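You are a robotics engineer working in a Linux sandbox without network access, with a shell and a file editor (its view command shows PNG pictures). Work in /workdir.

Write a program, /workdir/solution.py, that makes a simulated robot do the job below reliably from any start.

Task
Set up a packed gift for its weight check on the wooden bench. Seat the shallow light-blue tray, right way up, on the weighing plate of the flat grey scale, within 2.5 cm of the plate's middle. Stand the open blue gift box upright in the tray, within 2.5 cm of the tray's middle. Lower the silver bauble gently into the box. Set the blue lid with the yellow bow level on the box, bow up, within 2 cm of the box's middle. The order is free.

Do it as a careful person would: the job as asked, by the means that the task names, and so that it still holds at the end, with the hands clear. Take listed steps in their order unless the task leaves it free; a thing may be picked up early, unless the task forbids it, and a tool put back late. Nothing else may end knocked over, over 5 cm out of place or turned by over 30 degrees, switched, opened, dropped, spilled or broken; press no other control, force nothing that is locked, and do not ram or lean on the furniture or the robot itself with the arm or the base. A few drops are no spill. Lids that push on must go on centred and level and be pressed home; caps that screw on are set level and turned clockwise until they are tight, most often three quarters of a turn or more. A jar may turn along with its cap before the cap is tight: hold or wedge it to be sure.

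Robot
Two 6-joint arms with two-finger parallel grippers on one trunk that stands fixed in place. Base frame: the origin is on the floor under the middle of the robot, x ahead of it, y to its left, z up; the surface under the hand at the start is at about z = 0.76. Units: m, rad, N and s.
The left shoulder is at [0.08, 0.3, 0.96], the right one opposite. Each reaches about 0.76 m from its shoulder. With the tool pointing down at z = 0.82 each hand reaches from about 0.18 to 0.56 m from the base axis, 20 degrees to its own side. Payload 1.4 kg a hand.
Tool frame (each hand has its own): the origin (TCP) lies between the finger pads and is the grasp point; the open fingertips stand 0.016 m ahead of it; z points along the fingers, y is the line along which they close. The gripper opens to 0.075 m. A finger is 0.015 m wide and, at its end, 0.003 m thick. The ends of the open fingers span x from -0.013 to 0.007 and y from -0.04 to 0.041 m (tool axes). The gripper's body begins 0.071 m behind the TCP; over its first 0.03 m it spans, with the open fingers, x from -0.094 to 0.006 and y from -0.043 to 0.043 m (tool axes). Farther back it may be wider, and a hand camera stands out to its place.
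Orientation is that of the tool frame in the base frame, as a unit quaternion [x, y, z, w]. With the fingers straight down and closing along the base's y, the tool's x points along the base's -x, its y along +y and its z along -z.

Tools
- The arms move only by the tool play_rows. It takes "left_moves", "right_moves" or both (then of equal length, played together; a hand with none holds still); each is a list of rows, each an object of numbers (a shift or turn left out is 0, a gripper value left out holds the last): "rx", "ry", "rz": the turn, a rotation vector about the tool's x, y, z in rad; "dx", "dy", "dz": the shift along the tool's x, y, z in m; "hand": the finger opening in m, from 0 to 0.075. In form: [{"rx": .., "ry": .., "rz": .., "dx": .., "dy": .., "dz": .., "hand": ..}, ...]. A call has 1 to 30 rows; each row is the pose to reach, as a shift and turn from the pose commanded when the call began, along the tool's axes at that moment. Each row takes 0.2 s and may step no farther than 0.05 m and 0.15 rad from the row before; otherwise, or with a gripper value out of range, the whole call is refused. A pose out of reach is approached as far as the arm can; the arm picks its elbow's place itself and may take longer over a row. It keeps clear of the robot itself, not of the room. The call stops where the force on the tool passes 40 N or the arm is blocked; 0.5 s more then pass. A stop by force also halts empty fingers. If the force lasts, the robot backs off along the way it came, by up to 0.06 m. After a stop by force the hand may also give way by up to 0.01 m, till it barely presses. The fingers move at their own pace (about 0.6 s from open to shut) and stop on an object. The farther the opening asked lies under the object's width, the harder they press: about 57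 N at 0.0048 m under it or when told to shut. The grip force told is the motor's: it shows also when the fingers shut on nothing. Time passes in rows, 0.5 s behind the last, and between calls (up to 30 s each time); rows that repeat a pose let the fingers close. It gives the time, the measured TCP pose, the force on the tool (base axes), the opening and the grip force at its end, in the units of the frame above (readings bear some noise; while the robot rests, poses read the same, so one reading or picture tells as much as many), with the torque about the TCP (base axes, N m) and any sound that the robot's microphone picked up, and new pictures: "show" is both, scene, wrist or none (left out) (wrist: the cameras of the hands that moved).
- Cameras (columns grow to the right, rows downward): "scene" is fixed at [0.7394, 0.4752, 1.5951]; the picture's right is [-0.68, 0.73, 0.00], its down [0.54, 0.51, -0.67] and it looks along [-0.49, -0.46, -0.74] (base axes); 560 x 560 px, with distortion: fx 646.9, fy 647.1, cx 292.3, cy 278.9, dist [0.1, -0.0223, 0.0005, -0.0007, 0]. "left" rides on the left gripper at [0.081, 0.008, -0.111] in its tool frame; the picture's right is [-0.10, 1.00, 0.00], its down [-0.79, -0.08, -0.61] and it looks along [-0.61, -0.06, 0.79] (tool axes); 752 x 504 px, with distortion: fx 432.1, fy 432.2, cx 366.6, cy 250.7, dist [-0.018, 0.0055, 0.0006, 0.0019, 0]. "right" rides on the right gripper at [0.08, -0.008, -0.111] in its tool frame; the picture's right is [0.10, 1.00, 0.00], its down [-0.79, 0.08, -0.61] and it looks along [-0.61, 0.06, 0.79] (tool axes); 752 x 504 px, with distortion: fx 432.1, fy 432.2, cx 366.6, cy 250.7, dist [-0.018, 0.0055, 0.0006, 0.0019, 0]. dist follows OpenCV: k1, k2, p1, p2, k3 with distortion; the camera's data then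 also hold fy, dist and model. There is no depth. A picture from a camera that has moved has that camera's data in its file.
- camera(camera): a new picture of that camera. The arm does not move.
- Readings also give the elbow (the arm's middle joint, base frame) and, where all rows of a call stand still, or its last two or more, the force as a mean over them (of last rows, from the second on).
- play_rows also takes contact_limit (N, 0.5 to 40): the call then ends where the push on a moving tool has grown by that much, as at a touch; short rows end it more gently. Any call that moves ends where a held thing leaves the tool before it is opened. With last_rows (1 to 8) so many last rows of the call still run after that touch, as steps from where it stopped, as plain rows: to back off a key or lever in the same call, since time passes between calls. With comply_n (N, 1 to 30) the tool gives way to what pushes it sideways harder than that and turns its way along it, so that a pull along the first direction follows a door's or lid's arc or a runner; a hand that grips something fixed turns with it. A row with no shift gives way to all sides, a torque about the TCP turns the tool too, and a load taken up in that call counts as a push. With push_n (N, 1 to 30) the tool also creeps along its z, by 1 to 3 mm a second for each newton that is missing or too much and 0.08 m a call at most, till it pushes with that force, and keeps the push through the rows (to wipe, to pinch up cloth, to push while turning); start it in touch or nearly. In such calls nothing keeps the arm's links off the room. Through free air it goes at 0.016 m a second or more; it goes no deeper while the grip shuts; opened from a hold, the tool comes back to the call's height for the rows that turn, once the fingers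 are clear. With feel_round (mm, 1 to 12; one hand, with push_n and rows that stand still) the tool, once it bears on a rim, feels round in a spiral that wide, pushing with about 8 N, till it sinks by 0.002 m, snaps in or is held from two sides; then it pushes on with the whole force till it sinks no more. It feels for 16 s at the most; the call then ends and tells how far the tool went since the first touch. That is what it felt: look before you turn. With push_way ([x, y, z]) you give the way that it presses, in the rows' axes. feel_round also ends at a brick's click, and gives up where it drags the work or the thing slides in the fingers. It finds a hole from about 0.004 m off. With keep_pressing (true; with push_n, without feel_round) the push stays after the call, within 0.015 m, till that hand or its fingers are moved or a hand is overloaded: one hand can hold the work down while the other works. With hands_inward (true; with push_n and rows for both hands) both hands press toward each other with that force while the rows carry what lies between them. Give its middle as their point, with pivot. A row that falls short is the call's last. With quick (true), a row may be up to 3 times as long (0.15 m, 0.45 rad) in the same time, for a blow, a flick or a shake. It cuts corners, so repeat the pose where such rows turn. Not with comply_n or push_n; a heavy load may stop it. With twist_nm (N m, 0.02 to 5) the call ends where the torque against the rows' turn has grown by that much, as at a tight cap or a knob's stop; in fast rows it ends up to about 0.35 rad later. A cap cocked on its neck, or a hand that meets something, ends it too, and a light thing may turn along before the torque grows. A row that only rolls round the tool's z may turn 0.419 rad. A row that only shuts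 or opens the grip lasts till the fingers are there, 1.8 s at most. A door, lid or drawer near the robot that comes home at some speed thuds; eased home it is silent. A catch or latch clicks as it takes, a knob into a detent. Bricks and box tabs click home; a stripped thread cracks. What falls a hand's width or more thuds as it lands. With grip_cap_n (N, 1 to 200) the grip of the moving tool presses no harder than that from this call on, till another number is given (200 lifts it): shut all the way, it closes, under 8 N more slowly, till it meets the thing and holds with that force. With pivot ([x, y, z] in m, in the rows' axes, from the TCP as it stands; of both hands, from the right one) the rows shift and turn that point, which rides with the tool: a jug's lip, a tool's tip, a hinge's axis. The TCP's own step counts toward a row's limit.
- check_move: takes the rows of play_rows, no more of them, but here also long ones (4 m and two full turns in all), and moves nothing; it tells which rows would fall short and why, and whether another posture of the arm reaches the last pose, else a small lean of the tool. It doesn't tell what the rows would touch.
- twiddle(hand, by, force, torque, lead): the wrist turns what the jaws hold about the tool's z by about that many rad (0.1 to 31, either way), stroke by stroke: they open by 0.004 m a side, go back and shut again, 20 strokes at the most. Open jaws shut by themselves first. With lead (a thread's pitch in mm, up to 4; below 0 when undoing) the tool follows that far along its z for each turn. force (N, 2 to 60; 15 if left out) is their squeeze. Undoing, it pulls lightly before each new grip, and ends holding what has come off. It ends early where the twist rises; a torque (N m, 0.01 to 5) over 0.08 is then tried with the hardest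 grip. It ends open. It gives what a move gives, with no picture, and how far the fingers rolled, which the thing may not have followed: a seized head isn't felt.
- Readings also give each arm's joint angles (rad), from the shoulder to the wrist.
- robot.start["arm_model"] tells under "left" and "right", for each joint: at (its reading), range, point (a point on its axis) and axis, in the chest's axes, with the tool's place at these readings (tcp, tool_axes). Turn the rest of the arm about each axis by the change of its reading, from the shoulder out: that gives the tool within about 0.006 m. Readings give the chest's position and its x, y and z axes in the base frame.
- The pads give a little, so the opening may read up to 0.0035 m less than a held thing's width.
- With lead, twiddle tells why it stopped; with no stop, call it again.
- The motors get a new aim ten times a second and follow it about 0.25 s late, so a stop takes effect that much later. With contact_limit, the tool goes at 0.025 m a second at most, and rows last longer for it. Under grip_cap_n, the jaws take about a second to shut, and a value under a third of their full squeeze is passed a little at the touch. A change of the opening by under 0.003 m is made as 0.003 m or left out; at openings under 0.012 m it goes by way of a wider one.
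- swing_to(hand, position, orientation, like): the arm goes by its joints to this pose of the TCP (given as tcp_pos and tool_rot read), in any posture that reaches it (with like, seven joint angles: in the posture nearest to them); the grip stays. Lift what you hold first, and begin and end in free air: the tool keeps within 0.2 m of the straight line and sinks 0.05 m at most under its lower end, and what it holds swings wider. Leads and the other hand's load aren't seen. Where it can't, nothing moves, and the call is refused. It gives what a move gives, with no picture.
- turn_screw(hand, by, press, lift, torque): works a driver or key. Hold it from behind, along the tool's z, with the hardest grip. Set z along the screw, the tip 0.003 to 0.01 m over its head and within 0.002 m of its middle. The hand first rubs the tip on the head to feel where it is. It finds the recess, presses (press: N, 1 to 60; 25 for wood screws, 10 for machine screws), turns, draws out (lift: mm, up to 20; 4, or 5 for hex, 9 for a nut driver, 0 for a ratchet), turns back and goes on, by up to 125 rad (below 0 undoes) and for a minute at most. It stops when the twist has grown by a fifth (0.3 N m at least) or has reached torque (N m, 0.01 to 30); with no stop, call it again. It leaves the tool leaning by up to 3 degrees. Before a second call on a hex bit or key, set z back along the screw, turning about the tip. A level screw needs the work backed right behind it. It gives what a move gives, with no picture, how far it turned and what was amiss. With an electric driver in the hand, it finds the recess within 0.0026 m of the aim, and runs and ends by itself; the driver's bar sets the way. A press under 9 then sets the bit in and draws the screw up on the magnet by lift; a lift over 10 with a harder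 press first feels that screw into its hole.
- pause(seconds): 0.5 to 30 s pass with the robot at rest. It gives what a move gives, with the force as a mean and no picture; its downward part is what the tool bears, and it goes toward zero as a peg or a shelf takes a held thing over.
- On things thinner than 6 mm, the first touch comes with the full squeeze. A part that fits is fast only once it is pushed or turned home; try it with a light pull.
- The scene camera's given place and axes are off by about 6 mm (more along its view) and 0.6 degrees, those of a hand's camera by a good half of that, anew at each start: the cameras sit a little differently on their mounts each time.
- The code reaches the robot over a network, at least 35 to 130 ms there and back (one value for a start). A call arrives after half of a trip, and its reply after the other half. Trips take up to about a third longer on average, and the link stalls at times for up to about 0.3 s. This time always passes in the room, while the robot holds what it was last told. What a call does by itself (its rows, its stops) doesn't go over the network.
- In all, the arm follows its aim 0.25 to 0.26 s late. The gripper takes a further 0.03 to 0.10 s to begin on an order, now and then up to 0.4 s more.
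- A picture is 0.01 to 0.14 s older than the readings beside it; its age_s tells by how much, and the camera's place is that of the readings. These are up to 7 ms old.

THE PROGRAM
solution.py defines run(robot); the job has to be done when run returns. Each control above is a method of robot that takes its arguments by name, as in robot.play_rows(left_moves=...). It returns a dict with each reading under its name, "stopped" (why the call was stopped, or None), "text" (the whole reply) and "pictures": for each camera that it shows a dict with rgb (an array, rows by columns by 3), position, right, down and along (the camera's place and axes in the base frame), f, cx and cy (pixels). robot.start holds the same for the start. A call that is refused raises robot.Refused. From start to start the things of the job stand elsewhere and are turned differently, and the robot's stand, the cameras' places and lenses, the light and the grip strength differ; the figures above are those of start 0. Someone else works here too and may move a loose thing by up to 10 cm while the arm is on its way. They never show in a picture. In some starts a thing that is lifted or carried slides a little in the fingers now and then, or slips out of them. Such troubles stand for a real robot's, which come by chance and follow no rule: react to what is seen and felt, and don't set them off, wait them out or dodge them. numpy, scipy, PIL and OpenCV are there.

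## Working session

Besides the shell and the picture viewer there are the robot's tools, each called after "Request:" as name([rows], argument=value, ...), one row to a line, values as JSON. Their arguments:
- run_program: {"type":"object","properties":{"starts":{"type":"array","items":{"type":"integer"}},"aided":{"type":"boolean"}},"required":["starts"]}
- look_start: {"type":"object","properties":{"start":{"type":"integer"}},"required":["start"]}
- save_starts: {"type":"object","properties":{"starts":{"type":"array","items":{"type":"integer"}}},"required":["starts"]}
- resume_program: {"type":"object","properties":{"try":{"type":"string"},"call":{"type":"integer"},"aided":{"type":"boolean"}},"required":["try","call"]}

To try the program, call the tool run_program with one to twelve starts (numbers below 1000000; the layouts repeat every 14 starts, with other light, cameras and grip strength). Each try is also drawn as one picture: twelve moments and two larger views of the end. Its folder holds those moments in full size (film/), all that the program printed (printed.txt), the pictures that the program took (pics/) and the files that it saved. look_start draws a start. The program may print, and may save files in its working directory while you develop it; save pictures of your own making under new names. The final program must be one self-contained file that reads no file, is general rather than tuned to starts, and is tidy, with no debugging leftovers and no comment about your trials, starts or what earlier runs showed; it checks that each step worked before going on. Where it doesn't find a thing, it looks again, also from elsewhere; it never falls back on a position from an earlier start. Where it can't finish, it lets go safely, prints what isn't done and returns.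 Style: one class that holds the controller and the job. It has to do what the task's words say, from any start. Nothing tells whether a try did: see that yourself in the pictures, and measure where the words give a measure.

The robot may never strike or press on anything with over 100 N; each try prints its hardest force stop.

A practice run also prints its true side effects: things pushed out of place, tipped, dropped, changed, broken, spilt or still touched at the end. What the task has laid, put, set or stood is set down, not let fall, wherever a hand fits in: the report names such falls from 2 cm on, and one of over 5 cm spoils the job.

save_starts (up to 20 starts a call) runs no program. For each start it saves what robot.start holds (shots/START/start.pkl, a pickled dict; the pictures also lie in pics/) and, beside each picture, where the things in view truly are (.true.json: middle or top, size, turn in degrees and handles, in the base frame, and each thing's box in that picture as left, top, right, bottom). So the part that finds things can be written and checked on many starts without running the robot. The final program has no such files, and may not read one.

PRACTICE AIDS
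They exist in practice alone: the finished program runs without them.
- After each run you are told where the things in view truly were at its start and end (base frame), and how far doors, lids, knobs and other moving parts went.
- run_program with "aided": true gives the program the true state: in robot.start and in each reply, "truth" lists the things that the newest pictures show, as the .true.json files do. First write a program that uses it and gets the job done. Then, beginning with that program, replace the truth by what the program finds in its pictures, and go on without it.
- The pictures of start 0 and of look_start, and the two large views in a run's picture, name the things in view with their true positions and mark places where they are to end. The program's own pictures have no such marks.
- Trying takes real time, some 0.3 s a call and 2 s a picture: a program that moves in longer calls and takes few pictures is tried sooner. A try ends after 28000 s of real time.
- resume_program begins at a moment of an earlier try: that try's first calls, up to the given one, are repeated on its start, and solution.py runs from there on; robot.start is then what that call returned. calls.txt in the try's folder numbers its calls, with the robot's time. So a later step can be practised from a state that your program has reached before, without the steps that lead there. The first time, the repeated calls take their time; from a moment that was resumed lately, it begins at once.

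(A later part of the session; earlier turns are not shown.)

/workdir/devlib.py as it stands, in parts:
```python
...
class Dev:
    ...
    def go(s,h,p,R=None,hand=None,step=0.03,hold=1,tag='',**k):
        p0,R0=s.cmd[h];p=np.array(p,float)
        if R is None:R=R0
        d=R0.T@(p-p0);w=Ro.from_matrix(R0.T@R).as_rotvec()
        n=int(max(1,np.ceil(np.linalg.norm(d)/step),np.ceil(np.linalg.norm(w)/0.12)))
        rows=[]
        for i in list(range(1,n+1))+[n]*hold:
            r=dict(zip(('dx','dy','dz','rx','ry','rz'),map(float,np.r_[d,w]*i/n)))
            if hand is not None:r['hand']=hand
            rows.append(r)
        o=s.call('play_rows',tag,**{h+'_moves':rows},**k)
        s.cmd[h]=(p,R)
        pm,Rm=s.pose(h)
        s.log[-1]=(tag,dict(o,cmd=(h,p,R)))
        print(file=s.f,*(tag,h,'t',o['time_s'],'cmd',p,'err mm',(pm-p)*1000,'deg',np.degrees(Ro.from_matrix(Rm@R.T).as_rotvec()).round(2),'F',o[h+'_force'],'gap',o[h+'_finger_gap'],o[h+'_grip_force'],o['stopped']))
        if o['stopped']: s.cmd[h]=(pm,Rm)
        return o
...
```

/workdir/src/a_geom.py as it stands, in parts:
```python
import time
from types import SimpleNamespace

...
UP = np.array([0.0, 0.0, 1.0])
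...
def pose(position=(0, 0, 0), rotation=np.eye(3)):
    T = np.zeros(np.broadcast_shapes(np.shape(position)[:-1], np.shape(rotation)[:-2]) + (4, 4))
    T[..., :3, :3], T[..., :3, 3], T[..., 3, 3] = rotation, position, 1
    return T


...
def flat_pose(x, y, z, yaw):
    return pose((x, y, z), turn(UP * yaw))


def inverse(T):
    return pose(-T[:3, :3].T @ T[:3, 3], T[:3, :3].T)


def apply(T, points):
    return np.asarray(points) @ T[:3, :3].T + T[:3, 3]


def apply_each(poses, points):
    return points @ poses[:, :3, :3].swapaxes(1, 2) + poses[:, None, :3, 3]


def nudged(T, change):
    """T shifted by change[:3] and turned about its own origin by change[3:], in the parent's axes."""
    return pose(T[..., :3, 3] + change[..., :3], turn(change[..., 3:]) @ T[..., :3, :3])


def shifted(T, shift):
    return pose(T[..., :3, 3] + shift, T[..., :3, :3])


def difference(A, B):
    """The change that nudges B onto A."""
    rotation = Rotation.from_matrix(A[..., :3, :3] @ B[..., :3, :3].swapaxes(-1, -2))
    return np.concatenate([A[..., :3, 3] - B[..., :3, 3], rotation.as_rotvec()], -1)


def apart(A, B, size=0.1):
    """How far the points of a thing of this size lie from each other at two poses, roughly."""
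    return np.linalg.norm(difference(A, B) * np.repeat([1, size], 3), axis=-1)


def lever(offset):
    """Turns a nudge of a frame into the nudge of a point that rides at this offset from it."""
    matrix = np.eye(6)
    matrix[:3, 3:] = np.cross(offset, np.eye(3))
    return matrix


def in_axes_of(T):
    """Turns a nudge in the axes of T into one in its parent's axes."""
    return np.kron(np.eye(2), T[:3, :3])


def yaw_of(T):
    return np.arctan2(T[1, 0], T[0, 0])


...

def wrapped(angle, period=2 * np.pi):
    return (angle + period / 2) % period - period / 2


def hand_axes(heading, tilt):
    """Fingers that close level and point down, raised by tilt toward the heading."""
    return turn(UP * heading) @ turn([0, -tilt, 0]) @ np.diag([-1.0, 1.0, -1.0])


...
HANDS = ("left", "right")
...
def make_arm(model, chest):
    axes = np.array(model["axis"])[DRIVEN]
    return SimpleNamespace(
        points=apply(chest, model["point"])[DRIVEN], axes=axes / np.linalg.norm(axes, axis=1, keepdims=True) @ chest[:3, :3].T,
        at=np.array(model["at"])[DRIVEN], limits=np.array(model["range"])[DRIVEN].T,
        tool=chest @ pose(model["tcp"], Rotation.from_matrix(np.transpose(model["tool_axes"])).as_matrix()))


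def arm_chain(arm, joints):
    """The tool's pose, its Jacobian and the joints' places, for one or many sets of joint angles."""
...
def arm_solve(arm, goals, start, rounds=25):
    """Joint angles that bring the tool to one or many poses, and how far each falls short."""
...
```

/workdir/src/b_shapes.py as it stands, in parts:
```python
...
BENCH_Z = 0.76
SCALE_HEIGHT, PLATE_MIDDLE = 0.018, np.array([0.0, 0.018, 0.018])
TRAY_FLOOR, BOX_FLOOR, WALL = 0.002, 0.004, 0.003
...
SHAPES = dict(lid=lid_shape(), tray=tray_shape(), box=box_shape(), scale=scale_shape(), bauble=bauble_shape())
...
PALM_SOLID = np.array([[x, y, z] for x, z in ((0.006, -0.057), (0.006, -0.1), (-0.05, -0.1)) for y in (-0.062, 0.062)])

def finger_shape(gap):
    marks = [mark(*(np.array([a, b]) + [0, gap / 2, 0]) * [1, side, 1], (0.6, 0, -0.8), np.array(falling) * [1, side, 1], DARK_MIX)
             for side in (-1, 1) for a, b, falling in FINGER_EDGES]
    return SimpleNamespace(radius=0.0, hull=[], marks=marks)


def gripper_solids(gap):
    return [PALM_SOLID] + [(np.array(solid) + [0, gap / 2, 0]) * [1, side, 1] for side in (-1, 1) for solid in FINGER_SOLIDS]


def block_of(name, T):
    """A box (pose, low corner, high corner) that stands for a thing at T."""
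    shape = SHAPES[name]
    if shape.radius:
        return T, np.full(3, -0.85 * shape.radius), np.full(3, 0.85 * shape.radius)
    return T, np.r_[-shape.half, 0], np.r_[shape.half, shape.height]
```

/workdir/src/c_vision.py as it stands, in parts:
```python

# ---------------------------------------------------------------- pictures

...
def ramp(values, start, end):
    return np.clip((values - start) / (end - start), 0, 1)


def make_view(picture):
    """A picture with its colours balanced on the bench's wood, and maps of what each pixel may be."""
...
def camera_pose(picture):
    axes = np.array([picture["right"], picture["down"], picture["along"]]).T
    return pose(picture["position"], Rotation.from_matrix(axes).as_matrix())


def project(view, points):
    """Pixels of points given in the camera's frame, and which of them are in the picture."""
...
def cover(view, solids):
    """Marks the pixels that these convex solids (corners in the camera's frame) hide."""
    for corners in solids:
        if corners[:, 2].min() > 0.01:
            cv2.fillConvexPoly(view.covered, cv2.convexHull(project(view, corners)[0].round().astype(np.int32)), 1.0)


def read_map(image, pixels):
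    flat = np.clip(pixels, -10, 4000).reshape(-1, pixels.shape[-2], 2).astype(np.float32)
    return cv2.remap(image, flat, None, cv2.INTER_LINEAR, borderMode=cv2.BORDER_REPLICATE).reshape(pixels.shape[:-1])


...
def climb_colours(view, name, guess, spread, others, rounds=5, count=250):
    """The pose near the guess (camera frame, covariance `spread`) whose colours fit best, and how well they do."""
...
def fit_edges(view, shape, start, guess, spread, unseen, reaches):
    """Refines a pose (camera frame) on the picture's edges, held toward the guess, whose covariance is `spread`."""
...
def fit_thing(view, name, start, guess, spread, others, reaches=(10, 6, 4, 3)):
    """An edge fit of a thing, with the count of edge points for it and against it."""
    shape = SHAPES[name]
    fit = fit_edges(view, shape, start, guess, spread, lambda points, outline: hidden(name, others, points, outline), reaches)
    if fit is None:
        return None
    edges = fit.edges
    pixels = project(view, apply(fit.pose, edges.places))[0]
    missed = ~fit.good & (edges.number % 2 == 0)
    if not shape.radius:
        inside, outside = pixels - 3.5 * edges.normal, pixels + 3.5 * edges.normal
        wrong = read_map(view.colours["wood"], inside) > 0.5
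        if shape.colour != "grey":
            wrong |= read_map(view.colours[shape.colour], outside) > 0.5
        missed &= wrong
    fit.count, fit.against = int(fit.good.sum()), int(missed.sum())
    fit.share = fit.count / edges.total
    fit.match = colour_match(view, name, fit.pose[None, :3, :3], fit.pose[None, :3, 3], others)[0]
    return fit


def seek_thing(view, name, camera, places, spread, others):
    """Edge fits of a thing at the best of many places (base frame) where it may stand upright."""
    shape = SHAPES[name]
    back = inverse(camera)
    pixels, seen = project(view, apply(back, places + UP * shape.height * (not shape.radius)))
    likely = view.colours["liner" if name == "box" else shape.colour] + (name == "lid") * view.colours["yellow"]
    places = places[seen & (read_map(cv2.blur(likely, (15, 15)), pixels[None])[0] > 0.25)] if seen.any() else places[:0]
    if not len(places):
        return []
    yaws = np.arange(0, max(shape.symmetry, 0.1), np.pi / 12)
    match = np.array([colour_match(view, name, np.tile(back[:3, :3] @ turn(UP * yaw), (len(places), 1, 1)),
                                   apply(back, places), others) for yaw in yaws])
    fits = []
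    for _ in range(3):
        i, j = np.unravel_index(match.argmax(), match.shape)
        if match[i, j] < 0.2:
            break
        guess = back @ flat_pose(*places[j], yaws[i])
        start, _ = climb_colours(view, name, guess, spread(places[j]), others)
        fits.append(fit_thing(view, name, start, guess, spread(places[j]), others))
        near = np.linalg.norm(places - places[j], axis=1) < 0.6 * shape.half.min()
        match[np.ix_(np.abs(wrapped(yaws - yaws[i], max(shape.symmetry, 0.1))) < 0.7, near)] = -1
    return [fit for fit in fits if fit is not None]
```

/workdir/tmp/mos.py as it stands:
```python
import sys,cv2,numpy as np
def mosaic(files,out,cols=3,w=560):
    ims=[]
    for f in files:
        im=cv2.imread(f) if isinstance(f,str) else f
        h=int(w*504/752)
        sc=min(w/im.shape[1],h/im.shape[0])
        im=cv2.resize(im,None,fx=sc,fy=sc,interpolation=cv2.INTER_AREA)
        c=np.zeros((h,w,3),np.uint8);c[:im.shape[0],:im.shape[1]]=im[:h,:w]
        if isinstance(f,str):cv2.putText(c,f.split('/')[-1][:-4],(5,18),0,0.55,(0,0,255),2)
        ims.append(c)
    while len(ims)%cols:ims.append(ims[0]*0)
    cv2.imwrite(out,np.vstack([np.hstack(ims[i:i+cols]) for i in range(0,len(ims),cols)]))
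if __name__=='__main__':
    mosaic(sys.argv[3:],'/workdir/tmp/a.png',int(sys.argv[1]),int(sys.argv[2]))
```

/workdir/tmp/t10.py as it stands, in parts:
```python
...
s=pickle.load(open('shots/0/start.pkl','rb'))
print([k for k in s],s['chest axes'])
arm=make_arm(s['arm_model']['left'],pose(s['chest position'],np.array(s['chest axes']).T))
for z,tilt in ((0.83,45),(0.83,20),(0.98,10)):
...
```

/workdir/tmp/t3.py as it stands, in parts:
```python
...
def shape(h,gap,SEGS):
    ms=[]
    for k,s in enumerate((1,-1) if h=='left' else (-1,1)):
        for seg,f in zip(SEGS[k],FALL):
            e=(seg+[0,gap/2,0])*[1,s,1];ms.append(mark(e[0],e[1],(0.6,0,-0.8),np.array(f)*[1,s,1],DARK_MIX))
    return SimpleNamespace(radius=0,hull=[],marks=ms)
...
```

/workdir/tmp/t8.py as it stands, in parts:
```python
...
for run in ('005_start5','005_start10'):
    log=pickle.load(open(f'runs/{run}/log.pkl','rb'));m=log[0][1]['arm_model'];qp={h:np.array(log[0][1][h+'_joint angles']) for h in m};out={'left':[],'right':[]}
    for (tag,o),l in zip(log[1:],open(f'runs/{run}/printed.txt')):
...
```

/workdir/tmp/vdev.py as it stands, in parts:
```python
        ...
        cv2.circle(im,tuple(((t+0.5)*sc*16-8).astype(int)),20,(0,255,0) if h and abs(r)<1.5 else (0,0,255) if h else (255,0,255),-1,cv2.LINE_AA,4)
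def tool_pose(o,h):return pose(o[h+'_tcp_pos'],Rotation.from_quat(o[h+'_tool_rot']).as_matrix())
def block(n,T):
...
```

```bash
cd /workdir; cat > src/d_core.py <<'E'

# ---------------------------------------------------------------- the controller and the job

# Standard deviations (m, rad) of what the readings and the cameras' data may be off by.
ARM_ERRORS = np.r_[[0.03] * 6, np.repeat([0.008, 0.04, 0.004, 0.02], 3)]
ARM_PLAY = np.repeat([0.0012, 0.006], 3)
SCENE_ERRORS, MOUNT_ERRORS = np.repeat([0.007, 0.011], 3), np.array([0.003, 0.003, 0.004, 0.006, 0.006, 0.006])
FIT_ERRORS = np.repeat([0.0003, 0.002], 3)
STANDING = np.array([0.02, 0.02, 0.0004, 0.002, 0.002, 0.2])


class Trouble(Exception):
    """A step did not work out and has to be taken again."""


class GiftJob:
    """Keeps one joint estimate of the arms' errors, the cameras and the things, and does the job with it."""

    def __init__(self, robot):
        self.robot, self.readings, self.views = robot, dict(robot.start), {}
        start = robot.start
        chest = pose(start["chest position"], np.transpose(start["chest axes"]))
        sizes = dict(left=24, right=24, scene=6, left_camera=6, right_camera=6, **dict.fromkeys(SHAPES, 6))
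        self.slots = {name: slice(end - size, end) for (name, size), end in zip(sizes.items(), np.cumsum(list(sizes.values())))}
        self.spread = np.zeros((sum(sizes.values()),) * 2)
        self.frames, self.arms = {}, {}
        self.assume("scene", camera_pose(start["pictures"]["scene"]), SCENE_ERRORS)
        for hand in HANDS:
            arm = self.arms[hand] = make_arm(start["arm_model"][hand], chest)
            arm.aim = self.read_pose(hand)
            arm.joints = arm_solve(arm, arm.aim, np.array(start[hand + "_joint angles"])[DRIVEN])[0]
            arm.errors, arm.mounted = np.zeros(24), False
            arm.drag, arm.drag_spread = np.c_[np.zeros(6), JOINT_FRICTION], np.eye(2) * (JOINT_FRICTION[:, None, None] * [1, 0.3]) ** 2
            self.spread[self.slots[hand], self.slots[hand]] = np.diag(np.r_[ARM_ERRORS, ARM_PLAY] ** 2)
            self.assume(hand + "_camera", inverse(arm.aim) @ camera_pose(start["pictures"][hand]), MOUNT_ERRORS, hand)

    # ------------------------------------------------------------ the estimate

    def assume(self, name, T, deviations, parent=None):
        """Begins the estimate of a frame anew, at T in its parent's frame."""
        slot = self.slots[name]
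        self.frames[name] = SimpleNamespace(pose=T, parent=parent)
        self.spread[slot], self.spread[:, slot] = 0, 0
        self.spread[slot, slot] = np.diag(np.square(deviations))

    def frame(self, name):
        """Where a hand, camera or thing truly is, and how that depends on the estimate's unknowns."""
        slope = np.zeros((6, len(self.spread)))
        if name in HANDS:
            arm = self.arms[name]
            offsets, bend, shift, play = arm.errors.reshape(4, 6)
            T, jacobian, _ = arm_chain(arm, arm.joints + offsets)
            slope[:, self.slots[name]] = np.hstack([jacobian, in_axes_of(T), np.eye(6), np.eye(6)])
            return nudged(T @ nudged(np.eye(4), bend), shift + play), slope
        own = self.frames[name]
        parent, slope = self.frame(own.parent) if own.parent else (np.eye(4), slope)
        T = parent @ own.pose
        slope = lever(T[:3, 3] - parent[:3, 3]) @ slope
        slope[:, self.slots[name]] += in_axes_of(parent)
        return T, slope

    def where(self, name):
        return self.frame(name)[0]

    def relation(self, base, name):
        """The pose of one frame in another, and how that depends on the estimate's unknowns."""
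        (B, base_slope), (T, slope) = self.frame(base), self.frame(name)
        return inverse(B) @ T, in_axes_of(B).T @ (slope - lever(T[:3, 3] - B[:3, 3]) @ base_slope)

    def things(self, *but):
        return {name: self.where(name) for name in SHAPES if name in self.frames and name not in but}

    def held_by(self, hand):
        return next((name for name in self.things() if self.frames[name].parent == hand), None)

    def absorb(self, camera, name, fit):
        """An iterated Kalman update with an edge fit."""
        basis, sharpness = np.linalg.qr(fit.slope)
        noise = np.eye(6) + sharpness @ np.diag(FIT_ERRORS ** 2) @ sharpness.T
        total = np.zeros(len(self.spread))
        for _ in range(3):
            guess, slope = self.relation(camera, name)
            slope = sharpness @ slope
            gain = self.spread @ slope.T @ np.linalg.inv(slope @ self.spread @ slope.T + noise)
            step = gain @ (basis.T @ fit.error - sharpness @ difference(guess, fit.pose) + slope @ total) - total
            total += step
            for other, frame in self.frames.items():
                frame.pose = nudged(frame.pose, step[self.slots[other]])
            for hand, arm in self.arms.items():
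                arm.errors += step[self.slots[hand]]
        keep = np.eye(len(total)) - gain @ slope
        self.spread = keep @ self.spread @ keep.T + gain @ noise @ gain.T

    def age_play(self, hand, way):
        """The play in an arm's joints is forgotten as the hand travels."""
        kept, play = np.exp(-way / 0.08), slice(self.slots[hand].stop - 6, self.slots[hand].stop)
        self.arms[hand].errors[-6:] *= kept
        self.spread[play] *= kept
        self.spread[:, play] *= kept
        self.spread[play, play] += np.diag(ARM_PLAY ** 2) * (1 - kept ** 2)

    # ------------------------------------------------------------ looking

    def look(self, *cameras):
        for camera in cameras:
            self.take(camera, self.robot.camera(camera=camera)["pictures"][camera])

    def take(self, camera, picture):
        """Makes a picture the camera's current view and refines the estimate with all that it shows."""
        view = self.views[camera] = make_view(picture)
        view.camera, view.seen = camera + "_camera" * (camera in HANDS), {}
        if camera in HANDS and not self.arms[camera].mounted and self.gap(camera) > 0.072:
            guess, slope = self.relation(view.camera, camera)
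            fit = fit_edges(view, finger_shape(OPEN), guess, guess, slope @ self.spread @ slope.T,
                            lambda points, outline: np.zeros_like(outline), (30, 20, 12, 6, 3))
            if fit is not None and fit.good.sum() > 0.8 * fit.edges.total:
                self.absorb(view.camera, camera, fit)
                self.arms[camera].mounted = True
        for hand in HANDS:
            T, _ = self.relation(view.camera, hand)
            solids = gripper_solids(self.gap(hand))
            if hand != camera:
                solids += WRIST_SOLIDS + [apply(inverse(self.where(hand)), link) for link in arm_links(self.arms[hand])]
            cover(view, [apply(T, solid) for solid in solids])
        for _ in range(2):
            count = len(view.seen)
            for name in sorted(self.things(*view.seen), key=lambda name: self.frames[name].parent is not None):
                self.track(view, name)
            if len(view.seen) == count:
                break

    def others_in(self, view, name):
        back = inverse(self.where(view.camera))
        return {other: back @ T for other, T in self.things(name).items()}

    def best_fit(self, view, name):
        """The best edge fit of a thing about where it is taken to be."""
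        guess, slope = self.relation(view.camera, name)
        if not project(view, apply(guess, SHAPES[name].spots[1]))[1].any():
            return None
        spread, others = 2 * slope @ self.spread @ slope.T + np.diag(2 * FIT_ERRORS) ** 2, self.others_in(view, name)
        fit = fit_thing(view, name, guess, guess, spread, others)
        if fit is not None and fit.share > 0.8 and fit.count > 60:
            return fit
        start, _ = climb_colours(view, name, guess, spread, others)
        return max(fit, fit_thing(view, name, start, guess, spread, others), key=merit_of)

    def track(self, view, name):
        fit = self.best_fit(view, name)
        if convincing(fit):
            self.absorb(view.camera, name, fit)
            view.seen[name] = fit

    def seek(self, name):
        """Seeks a thing all over the bench in the current views; says whether it was found."""
        self.frames.pop(name, None)
        radius = SHAPES[name].radius
        step = 0.01 if radius else 0.02
        places = np.array([(x, y, BENCH_Z + radius) for x in np.arange(0.14, 0.88, step) for y in np.arange(-0.6, 0.6, step)])
        for other, T in self.things().items():
            places = places[distance_to(other, T, places + UP * (0.001 - radius)) > 0.01 * (not radius)]
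        found = []
        for view in self.views.values():
            view.seen.pop(name, None)
            camera, slope = self.frame(view.camera)

            def spread_at(place):
                moved, back = lever(place - camera[:3, 3]) @ slope, in_axes_of(camera).T
                return back @ (np.diag(0.6 * STANDING) ** 2 + moved @ self.spread @ moved.T) @ back.T

            fits = seek_thing(view, name, camera, places, spread_at, self.others_in(view, name))
            found += [camera @ fit.pose for fit in fits if convincing(fit) and fit.match > 0.4]
        best, most = None, 45 if radius else 60
        for T in found:
            T = flat_pose(*T[:2, 3], BENCH_Z + radius, yaw_of(T))
            self.assume(name, T, STANDING)
            merit = sum(merit_of(self.best_fit(view, name)) for view in self.views.values())
            if merit > most:
                best, most = T, merit
        self.frames.pop(name, None)
        if best is not None:
            self.assume(name, best, STANDING)
            for view in sorted(self.views.values(), key=lambda view: -merit_of(self.best_fit(view, name))):
                self.track(view, name)
        return best is not None

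    # ------------------------------------------------------------ moving

    def read_pose(self, hand):
        return pose(self.readings[hand + "_tcp_pos"], Rotation.from_quat(self.readings[hand + "_tool_rot"]).as_matrix())

    def gap(self, hand):
        return self.readings[hand + "_finger_gap"]

    def play(self, hand, aims, gap=None, **options):
        """Plays one call of rows and takes in its readings; returns why it was stopped, if it was."""
        arm = self.arms[hand]
        steps = difference(inverse(arm.aim) @ aims, np.eye(4))
        rows = [dict(zip(("dx", "dy", "dz", "rx", "ry", "rz"), step.tolist())) for step in steps]
        if gap is not None:
            rows = [dict(row, hand=float(gap)) for row in rows]
        before = self.read_pose(hand)
        reply = self.robot.play_rows(**{hand + "_moves": rows}, **options)
        self.readings.update(reply)
        arm.aim = self.read_pose(hand) if reply["stopped"] else aims[-1]
        arm.joints = arm_solve(arm, self.read_pose(hand), np.array(reply[hand + "_joint angles"])[DRIVEN])[0]
        self.age_play(hand, apart(before, self.read_pose(hand)))
        self.views.pop(hand, None)
        return reply["stopped"]

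    def joints_for(self, hand, goals, start=None):
        """The joint readings at which the fingers truly are at these poses, and how far each falls short."""
        arm = self.arms[hand]
        offsets, bend, shift, play = arm.errors.reshape(4, 6)
        joints, short = arm_solve(arm, nudged(goals, -shift - play) @ inverse(nudged(np.eye(4), bend)),
                                  arm.joints + offsets if start is None else start)
        return joints - offsets, short

    def glide(self, hand, goal, pace=0.03, gap=None, learn=True):
        """Moves the fingers straight to a pose. Each joint is led by its sag and by the friction against its motion."""
        arm, begin = self.arms[hand], self.where(hand)
        change = difference(goal, begin)
        count = 1 + int(np.ceil(1.5 * max(np.linalg.norm(change[:3]) / pace, np.linalg.norm(change[3:]) / min(5 * pace, 0.1))))
        share = np.linspace(0, 1, count + 1)[1:, None]
        path, _ = self.joints_for(hand, nudged(begin, change * share ** 2 * (3 - 2 * share)))
        sag, friction = arm.drag.T
        ways = [np.clip((arm_solve(arm, arm.aim, arm.joints)[0] - arm.joints - sag) / friction, -1, 1)]
        for step in np.diff(np.vstack([arm.joints, path]), axis=0):
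            ways.append(np.clip(ways[-1] + step / 0.0004, -1, 1))
        led = path + sag + np.array(ways[1:]) * friction
        aims, first = arm_chain(arm, led)[0], arm.joints
        for chunk in np.array_split(aims, -(-count // 30)):
            stopped = self.play(hand, chunk, gap)
            if stopped:
                raise Trouble(f"the {hand} arm was stopped ({stopped})")
        if learn:
            self.learn_drag(arm, ways[-1], led[-1] - arm.joints, np.abs(arm.joints - first).max())

    @staticmethod
    def learn_drag(arm, ways, lag, travel):
        """A Kalman update of each joint's sag and friction from how far it stayed behind its aim."""
        arm.drag_spread[:, 0, 0] += JOINT_FRICTION ** 2 * (0.01 + min(travel, 0.5))
        slope = np.c_[np.ones(6), ways] * (np.abs(ways) > 0.99)[:, None]
        shared = np.einsum("jab,jb->ja", arm.drag_spread, slope)
        gain = shared / (np.sum(slope * shared, 1) + (0.15 * JOINT_FRICTION) ** 2)[:, None]
        arm.drag += gain * (lag - np.sum(slope * arm.drag, 1))[:, None]
        arm.drag[:, 1] = np.clip(arm.drag[:, 1], 0.3 * JOINT_FRICTION, 2 * JOINT_FRICTION)
        arm.drag_spread -= gain[:, :, None] * shared[:, None, :]

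    def settle(self, hand, goal, tolerance=0.0015, pace=0.03, gap=None, tries=4):
        for _ in range(tries):
            self.glide(hand, goal, pace, gap)
            if apart(self.where(hand), goal) < tolerance:
                break

    def set_fingers(self, hand, gap, rows=2, **options):
        return self.play(hand, np.tile(self.arms[hand].aim, (rows, 1, 1)), gap, **options)
E
python3 - <<'E'
s=open('/workdir/src/b_shapes.py').read()
s=s.replace('''

def finger_shape(gap):''','''OPEN = 0.075


def cuboid(xs, ys, zs):
    return np.array([(x, y, z) for x in xs for y in ys for z in zs])


WRIST_SOLIDS = [cuboid((-0.094, 0.006), (-0.043, 0.043), (-0.1, -0.071)), cuboid((-0.08, -0.01), (-0.035, 0.035), (-0.2, -0.1)),
                cuboid((0.06, 0.11), (-0.025, 0.025), (-0.145, -0.1)), cuboid((-0.01, 0.08), (-0.012, 0.012), (-0.15, -0.13))]


def finger_shape(gap):''')
s+='''

def arm_links(arm):
    """Solids round the upper arm and the forearm."""
    places = arm_chain(arm, arm.joints)[2]
    corners = cuboid((-0.025, 0.025), (-0.025, 0.025), (-0.025, 0.025))
    return [np.vstack([places[i] + corners, places[i + 1] + corners]) for i in (1, 2, 3)]


def open_walls(half_x, half_y, height, floor):
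    return [((-half_x, -half_y, 0), (half_x, half_y, floor))] + [
        ((x0, y0, 0), (x1, y1, height)) for x0, y0, x1, y1 in (
            (-half_x, -half_y, WALL - half_x, half_y), (half_x - WALL, -half_y, half_x, half_y),
            (-half_x, -half_y, half_x, WALL - half_y), (-half_x, half_y - WALL, half_x, half_y))]


# What a thing is made of when it comes to keeping clear of it: blocks with their low and high corners.
BLOCKS = {name: np.array(blocks) for name, blocks in dict(
    tray=open_walls(0.085, 0.07, 0.012, TRAY_FLOOR), box=open_walls(0.065, 0.065, 0.097, BOX_FLOOR),
    lid=[((-0.07, -0.07, 0), (0.07, 0.07, 0.03)), ((-0.045, -0.01, 0.03), (0.045, 0.01, 0.052))],
    scale=[((-0.085, -0.11, 0), (0.085, 0.11, SCALE_HEIGHT)), ((0.045, -0.096, 0), (0.065, -0.076, 0.024))],
    bauble=[((-0.008, -0.008, 0), (0.008, 0.008, 0.045))]).items()}


def distance_to(name, T, points):
    local = apply(inverse(T), points)
    distance = np.linalg.norm(local, axis=-1) - SHAPES[name].radius if SHAPES[name].radius else np.inf
    for low, high in BLOCKS[name]:
        beyond = np.maximum(low - local, local - high)
        distance = np.minimum(distance, np.linalg.norm(np.maximum(beyond, 0), axis=-1) + np.minimum(beyond.max(-1), 0))
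    return distance
'''
open('/workdir/src/b_shapes.py','w').write(s)
s=open('/workdir/src/c_vision.py').read()
s=s.replace('''def seek_thing(''','''def convincing(fit):
    return fit is not None and fit.count >= 24 and fit.share > 0.42 and fit.against < 3 + 0.12 * fit.count and fit.match > 0.05


def merit_of(fit):
    """How much a fit speaks for a thing being there, or against it."""
    if fit is None:
        return 0.0
    if not convincing(fit):
        return min(0.0, 100 * fit.match) - 1e-3 * fit.against
    return fit.count * fit.share - 2 * fit.against + 50 * fit.match


def seek_thing(''')
open('/workdir/src/c_vision.py','w').write(s)
E
cat > tmp/off.py <<'E'
import sys,pickle,json,numpy as np,cv2,glob
sys.path.insert(0,'/workdir/tmp')
from mos import mosaic
np.set_printoptions(precision=2,suppress=True,linewidth=200)
exec(compile(''.join(open(f).read() for f in sorted(glob.glob('/workdir/src/*.py'))),'all','exec'))
NAMES={'weighing tray':'tray','gift box':'box','box lid':'lid','parcel scale':'scale','round bauble':'bauble'}
def truth_poses(truth):
    out={}
    for t in truth:
        if t['name'] in NAMES and 'centre' in t:
            n=NAMES[t['name']];c=t['centre']
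            out[n]=flat_pose(c[0],c[1],t['foot_top_z'][0]+(0.03 if n=='bauble' else 0),np.radians(t['yaw']))
    return out
def start_truth(i):
    return truth_poses(sum((json.load(open(f'/workdir/shots/{j}/pics/000_{c}.true.json'))['things'] for c in('scene','left','right') for j in range(i%14,60,14)),[]))
def start_job(i):
    s=pickle.load(open(f'/workdir/shots/{i}/start.pkl','rb'));j=GiftJob(SimpleNamespace(start=s))
    for c in ('scene','left','right'):j.take(c,s['pictures'][c])
    for n in ('scale','box','tray','lid','bauble'):j.seek(n)
    return j
def wire(im,view,pts,sc,col):
    if pts[:,2].min()>0.01:
        cv2.polylines(im,[cv2.convexHull(((project(view,pts)[0]+0.5)*sc).astype(np.int32))],True,col,1,cv2.LINE_AA)
E
cat > tmp/t11.py <<'E'
exec(open('/workdir/tmp/off.py').read())
for i in range(int(sys.argv[1]),int(sys.argv[2])):
    t=time.time();j=start_job(i);TP=start_truth(i);out=''
    for n in SHAPES:
        if n in j.frames:
            T=j.where(n);out+=' %s %s %.0f %s|'%(n,((T-TP[n])[:2,3]*1000).round(),np.degrees(wrapped(yaw_of(T)-yaw_of(TP[n]),SHAPES[n].symmetry or 1e-3)),''.join(c[0] for c,v in j.views.items() if n in v.seen))
        else:out+=' %s MISSING|'%n
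    print(i,'%.1f'%(time.time()-t),[int(a.mounted) for a in j.arms.values()],out)
E
python3 tmp/t11.py 0 20
```

```text
0 2.3 [1, 1]  lid MISSING| tray MISSING| box [-7.  0.] -0 s| scale [-8.  0.] 0 s| bauble [-7.  0.] 0 s|
1 3.0 [1, 1]  lid MISSING| tray [-8. -6.] 0 sl| box [-7. -7.] 0 s| scale [-8. -7.] 0 s| bauble [-7. -6.] -0 s|
2 2.9 [1, 1]  lid [ 1. -0.] -0 s| tray [ 1. -0.] 0 sl| box [ 2. -0.] 1 sr| scale [ 1. -0.] 0 s| bauble [2. 0.] 0 s|
3 3.5 [1, 1]  lid [ 7. -6.] -1 s| tray [ 8. -5.] -0 s| box [ 5. -6.] -1 sr| scale [ 6. -7.] -0 s| bauble MISSING|
4 3.2 [1, 1]  lid [ 1. -7.] 0 s| tray [ 0. -6.] -0 sl| box [ 0. -7.] -0 s| scale [ 0. -8.] -0 s| bauble MISSING|
5 3.3 [1, 1]  lid [ 4. -0.] -0 s| tray [ 5. -1.] -0 sl| box [3. 2.] 0 sr| scale [6. 1.] -0 s| bauble [ 3. -0.] -0 s|
6 4.0 [1, 0]  lid [ 1. -0.] 1 s| tray [ 0. -1.] 1 sl| box [2. 0.] 0 sr| scale [1. 1.] 0 s| bauble MISSING|
7 3.3 [1, 1]  lid [4. 2.] -0 s| tray [3. 4.] -0 sl| box [3. 1.] 0 s| scale [3. 2.] -0 s| bauble MISSING|
8 3.0 [1, 1]  lid [8. 4.] 0 s| tray [7. 5.] -0 s| box [9. 4.] -1 s| scale [7. 4.] 0 s| bauble MISSING|
9 2.4 [1, 1]  lid MISSING| tray [-10.  -9.] 1 sl| box [ 1. -5.] 2 sr| scale MISSING| bauble MISSING|
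10 3.5 [1, 1]  lid [ 7. 10.] -1 s| tray [9. 7.] -1 sl| box [ 1. 10.] -1 s| scale [9. 7.] -1 s| bauble [5. 4.] -0 s|
11 3.5 [1, 1]  lid [2. 4.] 1 s| tray [-0.  5.] -0 sl| box [1. 3.] -1 s| scale [1. 3.] -0 s| bauble [2. 2.] 0 s|
12 3.5 [1, 1]  lid [4. 2.] 0 s| tray [ 4. -0.] 0 sl| box [2. 2.] 0 sr| scale [6. 2.] -0 s| bauble [1. 1.] 0 s|
13 3.7 [1, 1]  lid [ 7. -9.] 0 s| tray MISSING| box [ 6. -4.] 1 sr| scale [ 6. -7.] 1 s| bauble [-1. -7.] -0 s|
14 2.6 [1, 1]  lid MISSING| tray MISSING| box [-11.   4.] -1 s| scale [-12.   3.] -0 s| bauble [-11.   3.] 0 s|
15 3.7 [1, 1]  lid [-6. -4.] 0 s| tray [-7. -4.] 0 sl| box [-5. -4.] 0 s| scale [-6. -4.] 0 s| bauble [-5. -3.] 0 s|
16 3.0 [1, 1]  lid MISSING| tray [-5. -2.] 1 sl| box [-2. -3.] 1 sr| scale [-2. -2.] 0 s| bauble MISSING|
17 3.7 [1, 1]  lid [-2.  2.] -0 s| tray [-6.  2.] 1 sl| box [-0.  2.] -0 sr| scale [-1.  2.] 0 s| bauble MISSING|
18 3.2 [1, 0]  lid [-4. -0.] 1 sl| tray [-8.  2.] 1 sl| box [ 2. -0.] 1 s| scale [-2.  1.] 1 s| bauble MISSING|
19 3.9 [1, 1]  lid [ 4. -5.] -0 s| tray [ 1. -3.] 0 sl| box [ 6. -5.] 1 sr| scale [ 3. -3.] 0 sl| bauble [ 3. -4.] -0 s|
```

```bash
cd /workdir; cat > tmp/t12.py <<'E'
exec(open('/workdir/tmp/off.py').read())
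ims=[]
for i in map(int,sys.argv[1:]):
    j=start_job(i);v=j.views['scene'];im=cv2.resize(v.rgb[:,:,::-1],None,fx=2,fy=2,interpolation=cv2.INTER_CUBIC)
    im=(255*(im/255.)**0.6).astype(np.uint8)
    for h in HANDS:
        T,_=j.relation('scene',h)
        for s in gripper_solids(OPEN):wire(im,v,apply(T,s),2,(0,255,0))
        for s in WRIST_SOLIDS:wire(im,v,apply(T,s),2,(0,0,255))
        for s in arm_links(j.arms[h]):wire(im,v,apply(inverse(j.where('scene')),s),2,(255,0,0))
    ims.append(im)
cv2.imwrite('tmp/a.png',np.vstack([np.hstack(ims[:2]),np.hstack(ims[2:])])[::1,::1] if len(ims)==4 else np.hstack(ims))
E
python3 tmp/t12.py 0 3 5 7; python3 -c "
import cv2;im=cv2.imread('/workdir/tmp/a.png');cv2.imwrite('/workdir/tmp/a.png',cv2.resize(im,(1500,1500),interpolation=cv2.INTER_AREA))"
```

```text
(no output)
```

View /workdir/tmp/a.png

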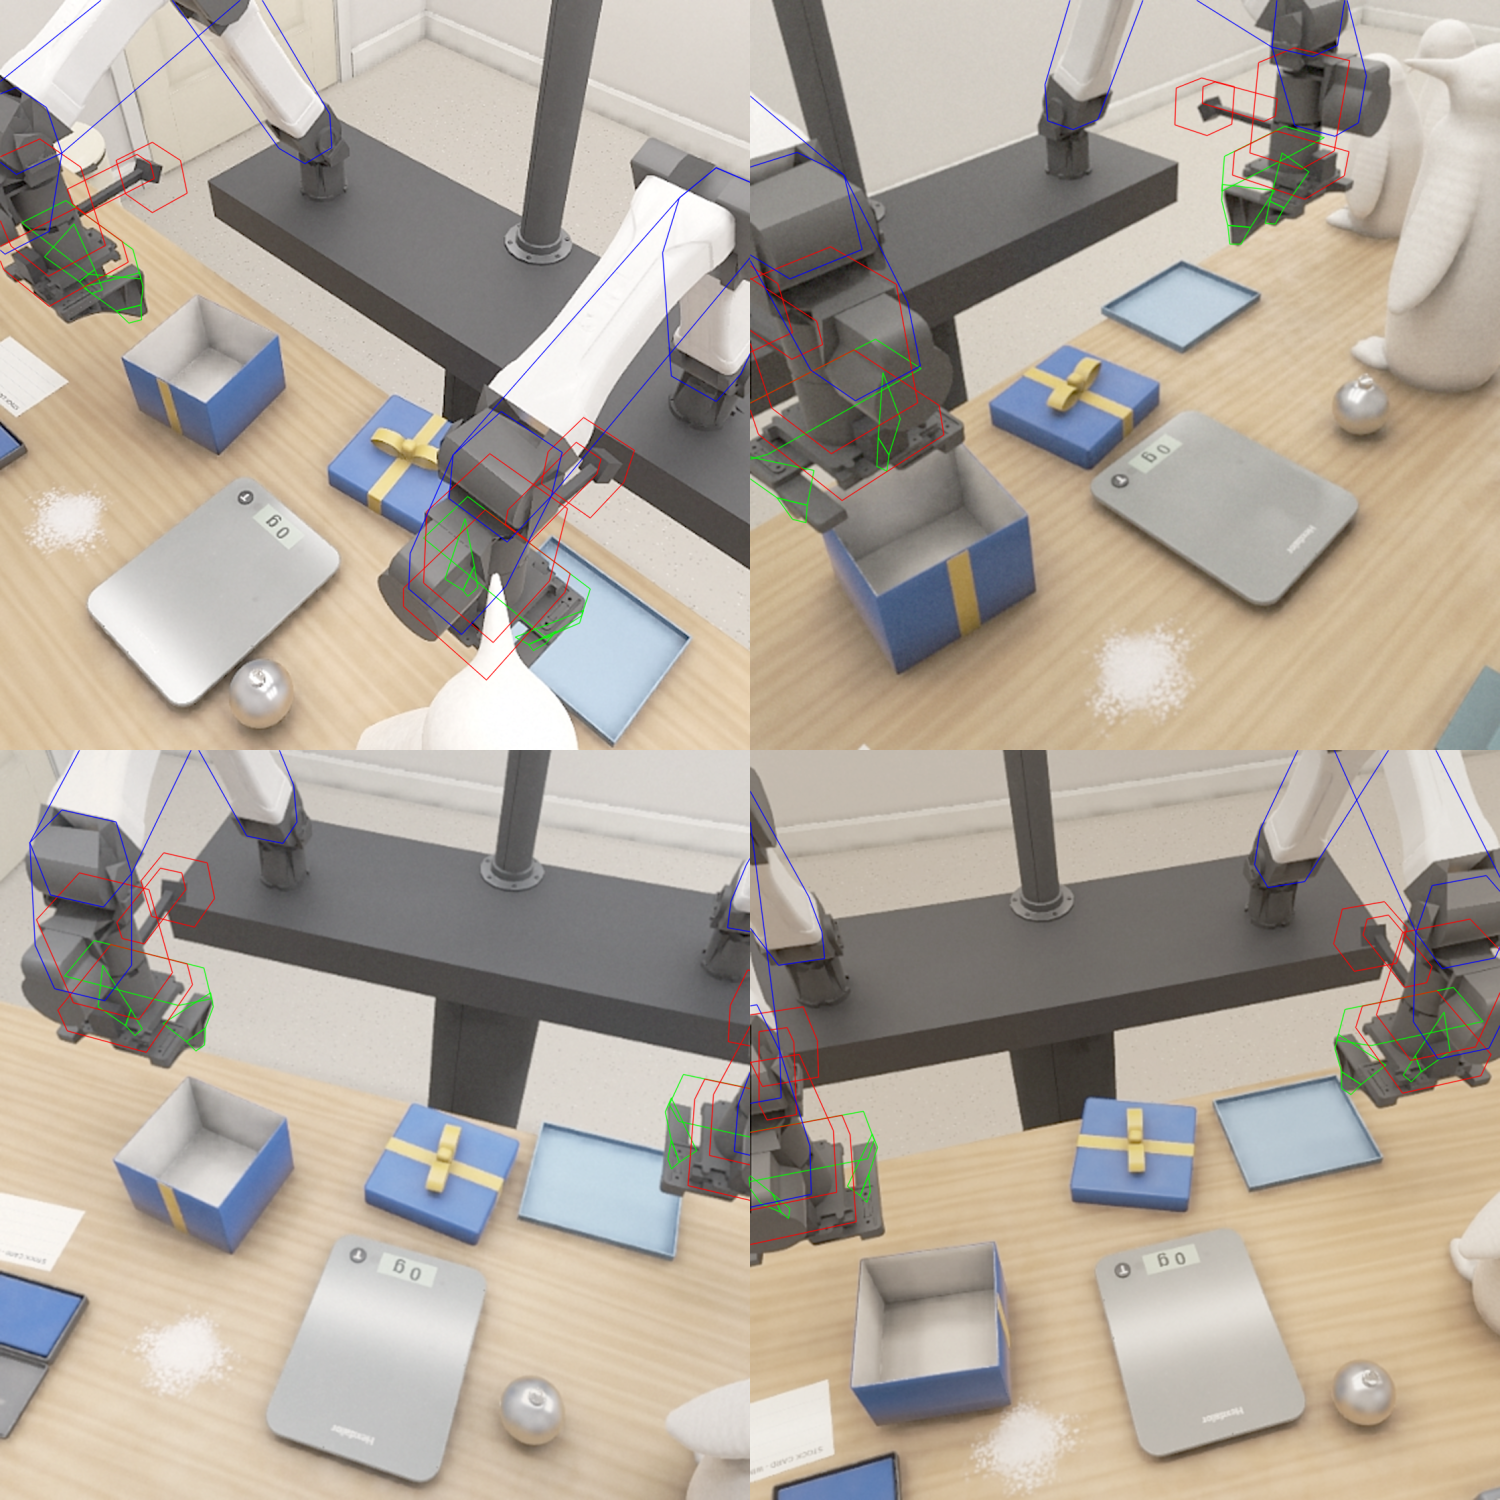

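```bash
cd /workdir; python3 - <<'E'
s=open('/workdir/src/b_shapes.py').read()
a=s.index('WRIST_SOLIDS = [');b=s.index('def finger_shape')
s=s[:a]+'''WRIST_SOLIDS = [cuboid((-0.094, 0.006), (-0.055, 0.055), (-0.085, -0.066)), cuboid((-0.078, -0.01), (-0.034, 0.034), (-0.15, -0.085)),
                cuboid((-0.12, -0.01), (-0.034, 0.034), (-0.2, -0.135)), cuboid((0.072, 0.1), (-0.02, 0.02), (-0.13, -0.105)),
                cuboid((-0.01, 0.08), (-0.012, 0.012), (-0.124, -0.11))]


'''+s[b:]
s=s.replace('''    bauble=[((-0.008, -0.008, 0), (0.008, 0.008, 0.045))]).items()}
''','''    bauble=[((-0.008, -0.008, 0), (0.008, 0.008, 0.045))],
    hand=[(solid.min(0), solid.max(0)) for solid in WRIST_SOLIDS + gripper_solids(OPEN)]).items()}
''')
s=s.replace('''- SHAPES[name].radius if SHAPES[name].radius else np.inf''','''- SHAPES[name].radius if name == "bauble" else np.inf''')
s+='''

def filled(solids, spacing=0.012):
    """Points that fill convex solids, given by their corners."""
    points = [np.linspace(a, b, 2 + int(np.linalg.norm(b - a) / spacing)) for solid in solids for a, b in combinations(solid, 2)]
    points = np.vstack(solids + points)
    return points[np.unique(np.round(points / spacing), axis=0, return_index=True)[1]]


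def hand_points(gap):
    return np.vstack([filled(gripper_solids(gap)[1:], 0.008), filled([PALM_SOLID] + WRIST_SOLIDS, 0.02)])


def thing_points(name):
    _, low, high = block_of(name, np.eye(4))
    return filled([cuboid(*zip(low, high))], 0.015) * (1.15 if name == "bauble" else 1)


# ---------------------------------------------------------------- grips

TILTS = np.radians(np.arange(5, 62, 4))
TIP = np.array([[0.003, 0, 0.02], [-0.012, 0, 0.016]])
OPENING = dict(tray=0.024, box=0.036, lid=0.046, bauble=0.036)
SQUEEZE = dict(tray=25, box=25, lid=25, bauble=15)


def pinch(x, y, z, heading, tilt):
    """The tool's pose with the lower end of its fingertips at a place."""
    axes = hand_axes(heading, tilt)
    tip = TIP @ axes.T
    return pose(np.array([x, y, z]) - np.r_[(axes @ [-0.004, 0, 0.013])[:2], tip[:, 2].min()], axes)


def grips_on(name):
    """The tool's poses (in the thing's frame) that hold a thing, and how awkward each is."""
    if name == "lid":
        grips = [(pinch(0, 0, 0.032, heading, tilt), tilt) for heading in (0, np.pi) for tilt in TILTS]
    elif name == "bauble":
        grips = [(pinch(0, 0, 0.03, heading, tilt), tilt) for heading in np.arange(36) * np.pi / 18 for tilt in TILTS]
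    else:
        half, low = SHAPES[name].half - WALL / 2, TRAY_FLOOR + 0.001 if name == "tray" else SHAPES[name].height - 0.028
        grips = [(pinch(*(normal[:2] * half + way * shift * along[:2]), low, np.arctan2(way * along[1], way * along[0]), tilt),
                  tilt + 12 * abs(shift))
                 for normal, along in SIDES for way in (-1, 1) for shift in (-0.03, -0.015, 0, 0.015, 0.03) for tilt in TILTS]
    return [np.array(column) for column in zip(*grips)]
'''
open('/workdir/src/b_shapes.py','w').write(s)
s=open('/workdir/src/a_geom.py').read()
s=s.replace('import time\n','from itertools import combinations\n')
s=s.replace('''def wrapped(''','''def between(A, B, spacing=0.02):
    """Poses along the straight way from A to B."""
    return nudged(A, np.linspace(0, 1, 2 + int(apart(A, B, 0.15) / spacing))[:, None] * difference(B, A))


def wrapped(''')
open('/workdir/src/a_geom.py','w').write(s)
s=open('/workdir/src/c_vision.py').read()
s=s.replace('''    if not shape.radius:
        inside, outside = pixels - 3.5 * edges.normal, pixels + 3.5 * edges.normal
        wrong = read_map(view.colours["wood"], inside) > 0.5
        if shape.colour != "grey":
            wrong |= read_map(view.colours[shape.colour], outside) > 0.5
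        missed &= wrong
    fit.count, fit.against = int(fit.good.sum()), int(missed.sum())
''','''    wrong = read_map(view.colours["wood"], pixels - 3.5 * edges.normal) > 0.5
    if shape.colour in ("blue", "pale"):
        wrong |= read_map(view.colours[shape.colour], pixels + 3.5 * edges.normal) > 0.5
    fit.count, fit.against = int(fit.good.sum()), int(np.sum(missed & wrong)) // (3 if shape.radius else 1)
''')
open('/workdir/src/c_vision.py','w').write(s)
E
cat > src/e_plan.py <<'E'

    # ------------------------------------------------------------ planning

    def strain(self, hand, goals):
        """A cost for each pose that grows as a joint nears its end, and is infinite out of reach."""
        arm = self.arms[hand]
        joints, short = self.joints_for(hand, goals, arm.at)
        margin = np.minimum(joints - np.maximum(arm.limits[0], [-9, -9, 0.45, -9, 0.25, -9]), arm.limits[1] - joints).min(-1)
        return np.where((short < 5e-4) & (margin > 0.06), 0.06 / np.clip(margin, 0.06, 0.6) - 0.1, np.inf)

    def clearance(self, points, things, hand=None):
        """The least distance of each set of points from these things, and from the hand's fellow."""
        distances = [distance_to(name, T, points) for name, T in things.items()]
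        if hand:
            distances.append(distance_to("hand", self.where(fellow(hand)), points) - 0.02)
        return np.min(distances + [np.full(points.shape[:-1], 1.0)], axis=(0, -1))

    def choose_grip(self, name, goals, hands=HANDS):
        """The best hand, grip and goal for bringing a thing to one of these goals (pose, cost)."""
        start, others, points = self.where(name), self.things(name), hand_points(OPENING[name])
        grips, awkward = grips_on(name)
        best = SimpleNamespace(cost=np.inf)
        for hand in hands:
            def cost_at(T, chosen, rise):
                tools = T @ grips[chosen]
                cost = self.strain(hand, tools) + self.strain(hand, shifted(tools, UP * rise))
                open_ = np.isfinite(cost)
                placed = apply_each(tools[open_], points)
                clear = self.clearance(placed, {other: P for other, P in others.items() if other not in RESTS_ON[name]})
                low = placed[:, points[:, 2] < -0.03, 2].min(1) - BENCH_Z
                cost[open_] += crowding(np.minimum(clear, low))
                return cost

            taking = awkward + cost_at(start, slice(None), 0.04)
            chosen = np.flatnonzero(np.isfinite(taking))
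            for goal, extra in goals if len(chosen) else ():
                cost = taking[chosen] + extra + cost_at(goal, chosen, HOVER[name])
                if cost.min() < best.cost:
                    best = SimpleNamespace(cost=cost.min(), hand=hand, grip=grips[chosen[cost.argmin()]], goal=goal)
        if not np.isfinite(best.cost):
            raise Trouble(f"no hand can bring the {name} to its place")
        return best

    def route(self, hand, goal, gap):
        """The lowest clear way to a pose: it runs sideways near the robot and reaches out along x."""
        start, load = self.where(hand), self.held_by(hand)
        points = hand_points(max(gap, self.gap(hand)))
        if load:
            points = np.vstack([points, apply(self.frames[load].pose, thing_points(load))])
        things = self.things(load)
        near, far = sorted((start, goal), key=lambda T: T[0, 3])
        halfway = nudged(start, difference(goal, start) / 2)
        corner = np.array([near[0, 3], far[1, 3], halfway[2, 3]]) - halfway[:3, 3]
        room = min(0.018, *self.clearance(apply_each(np.array([start, goal]), points), things, hand) - 0.002)
        for bend in (1.0, 0.6, 0.0) if np.linalg.norm(corner) > 0.06 else (0.0,):
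            for height in np.arange(min(start[2, 3], goal[2, 3]), BENCH_Z + 0.3, 0.012):
                stops = [shifted(T, UP * max(0, height - T[2, 3])) for T in (start, shifted(halfway, bend * corner), goal)]
                way = np.vstack([between(a, b) for a, b in zip(stops, stops[1:])])
                if not np.isfinite(self.strain(hand, way[1:])).all():
                    continue
                placed = apply_each(way, points)
                if self.clearance(placed, things, hand).min() > room and placed[..., 2].min() > BENCH_Z + 0.005:
                    return [stops[0], stops[1], stops[2], goal] if bend else [stops[0], stops[2], goal]
        raise Trouble(f"the {hand} hand has no clear way")

    def travel(self, hand, goal, gap=None):
        for stop in self.route(hand, goal, gap or 0.0):
            if apart(stop, self.where(hand)) > 0.004:
                self.glide(hand, stop, gap=gap)

    def watch(self, hand, target):
        """Brings a free hand to where its camera has a good, slanting view of a point."""
        arm, mount = self.arms[hand], self.frames[hand + "_camera"].pose
        ahead = target - arm.points[0]
        sight = mount[:3, :3] @ [0, -0.27, 0.96]
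        poses, costs = [], []
        for swing in np.radians([-30, -15, 0, 15, 30]):
            for tilt in np.radians([5, 15, 25, 35, 45]):
                for distance in (0.3, 0.34, 0.38, 0.43, 0.5):
                    axes = hand_axes(np.arctan2(ahead[1], ahead[0]) + swing, tilt)
                    poses.append(pose(target - axes @ (mount[:3, 3] + distance * sight), axes))
                    costs.append(4 * distance + abs(tilt - 0.35) + 0.6 * abs(swing))
        poses = np.array(poses)
        clear = self.clearance(apply_each(poses, hand_points(OPEN)), self.things(), hand)
        costs = costs + self.strain(hand, poses) + crowding(clear / 2.5)
        if not np.isfinite(costs.min()):
            raise Trouble(f"the {hand} hand has no place to watch from")
        self.travel(hand, poses[costs.argmin()], OPEN)

    def park(self, hand):
        side = 1 if hand == "left" else -1
        self.travel(hand, pose((0.27, 0.27 * side, BENCH_Z + 0.22), hand_axes(-0.3 * side, 0.15)), OPEN)
E
python3 - <<'E'
s=open('/workdir/src/d_core.py').read()
s=s.replace('''

class Trouble(''','''
# What lies under each thing at the end, and how high over its place it is brought in.
RESTS_ON = dict(tray=("scale",), box=("tray",), bauble=(), lid=("box",))
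HOVER = dict(tray=0.02, box=0.03, bauble=0.11, lid=0.05)


def fellow(hand):
    return HANDS[hand == "left"]


def crowding(clearance):
    """A cost that grows as a hand comes near to things, and is infinite where it would touch them."""
    return np.where(clearance > 0.004, 2 * ramp(clearance, 0.025, 0.004) ** 2, np.inf)


class Trouble(''')
open('/workdir/src/d_core.py','w').write(s)
E
cat > tmp/t13.py <<'E'
exec(open('/workdir/tmp/off.py').read())
def desc(j,n,p):
    T=j.where(n)@p.grip;G=p.goal@p.grip
    hd=lambda T:np.degrees(np.arctan2(-T[0,1],T[1,1]))
    return '%s %s tilt %.0f hd %.0f>%.0f at %s c%.2f|'%(n,p.hand[0],np.degrees(np.arccos(-T[2,2])),hd(T),hd(G),((G-p.goal)[:2,3]*1000).round(),p.cost)
for i in range(14):
    s=pickle.load(open(f'/workdir/shots/{i}/start.pkl','rb'));j=GiftJob(SimpleNamespace(start=s));TP=start_truth(i)
    for n,T in TP.items():j.assume(n,T,STANDING)
    S=TP['scale'];out='';t=time.time()
    for n,base,off in (('tray','scale',(0,0.01,0.018)),('box','tray',(0,0,0.002)),('bauble','box',(0,0,0.034)),('lid','box',(0,0,0.07))):
        B=j.where(base);ks=(0,2) if n=='tray' else range(4) if n!='bauble' else np.arange(0,4,1/9)
        try:
            p=j.choose_grip(n,[(B@flat_pose(*off,k*np.pi/2),0) for k in ks]);out+=desc(j,n,p);j.assume(n,p.goal,STANDING)
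        except Trouble as e:out+=str(e)+'|';j.assume(n,B@flat_pose(*off,0),STANDING)
    print(i,'%.1f'%(time.time()-t),out)
E
python3 tmp/t13.py
```

```text
Traceback (most recent call last):
  File "/workdir/tmp/t13.py", line 9, in <module>
    S=TP['scale'];out='';t=time.time()
                           ^^^^
NameError: name 'time' is not defined. Did you forget to import 'time'?
```

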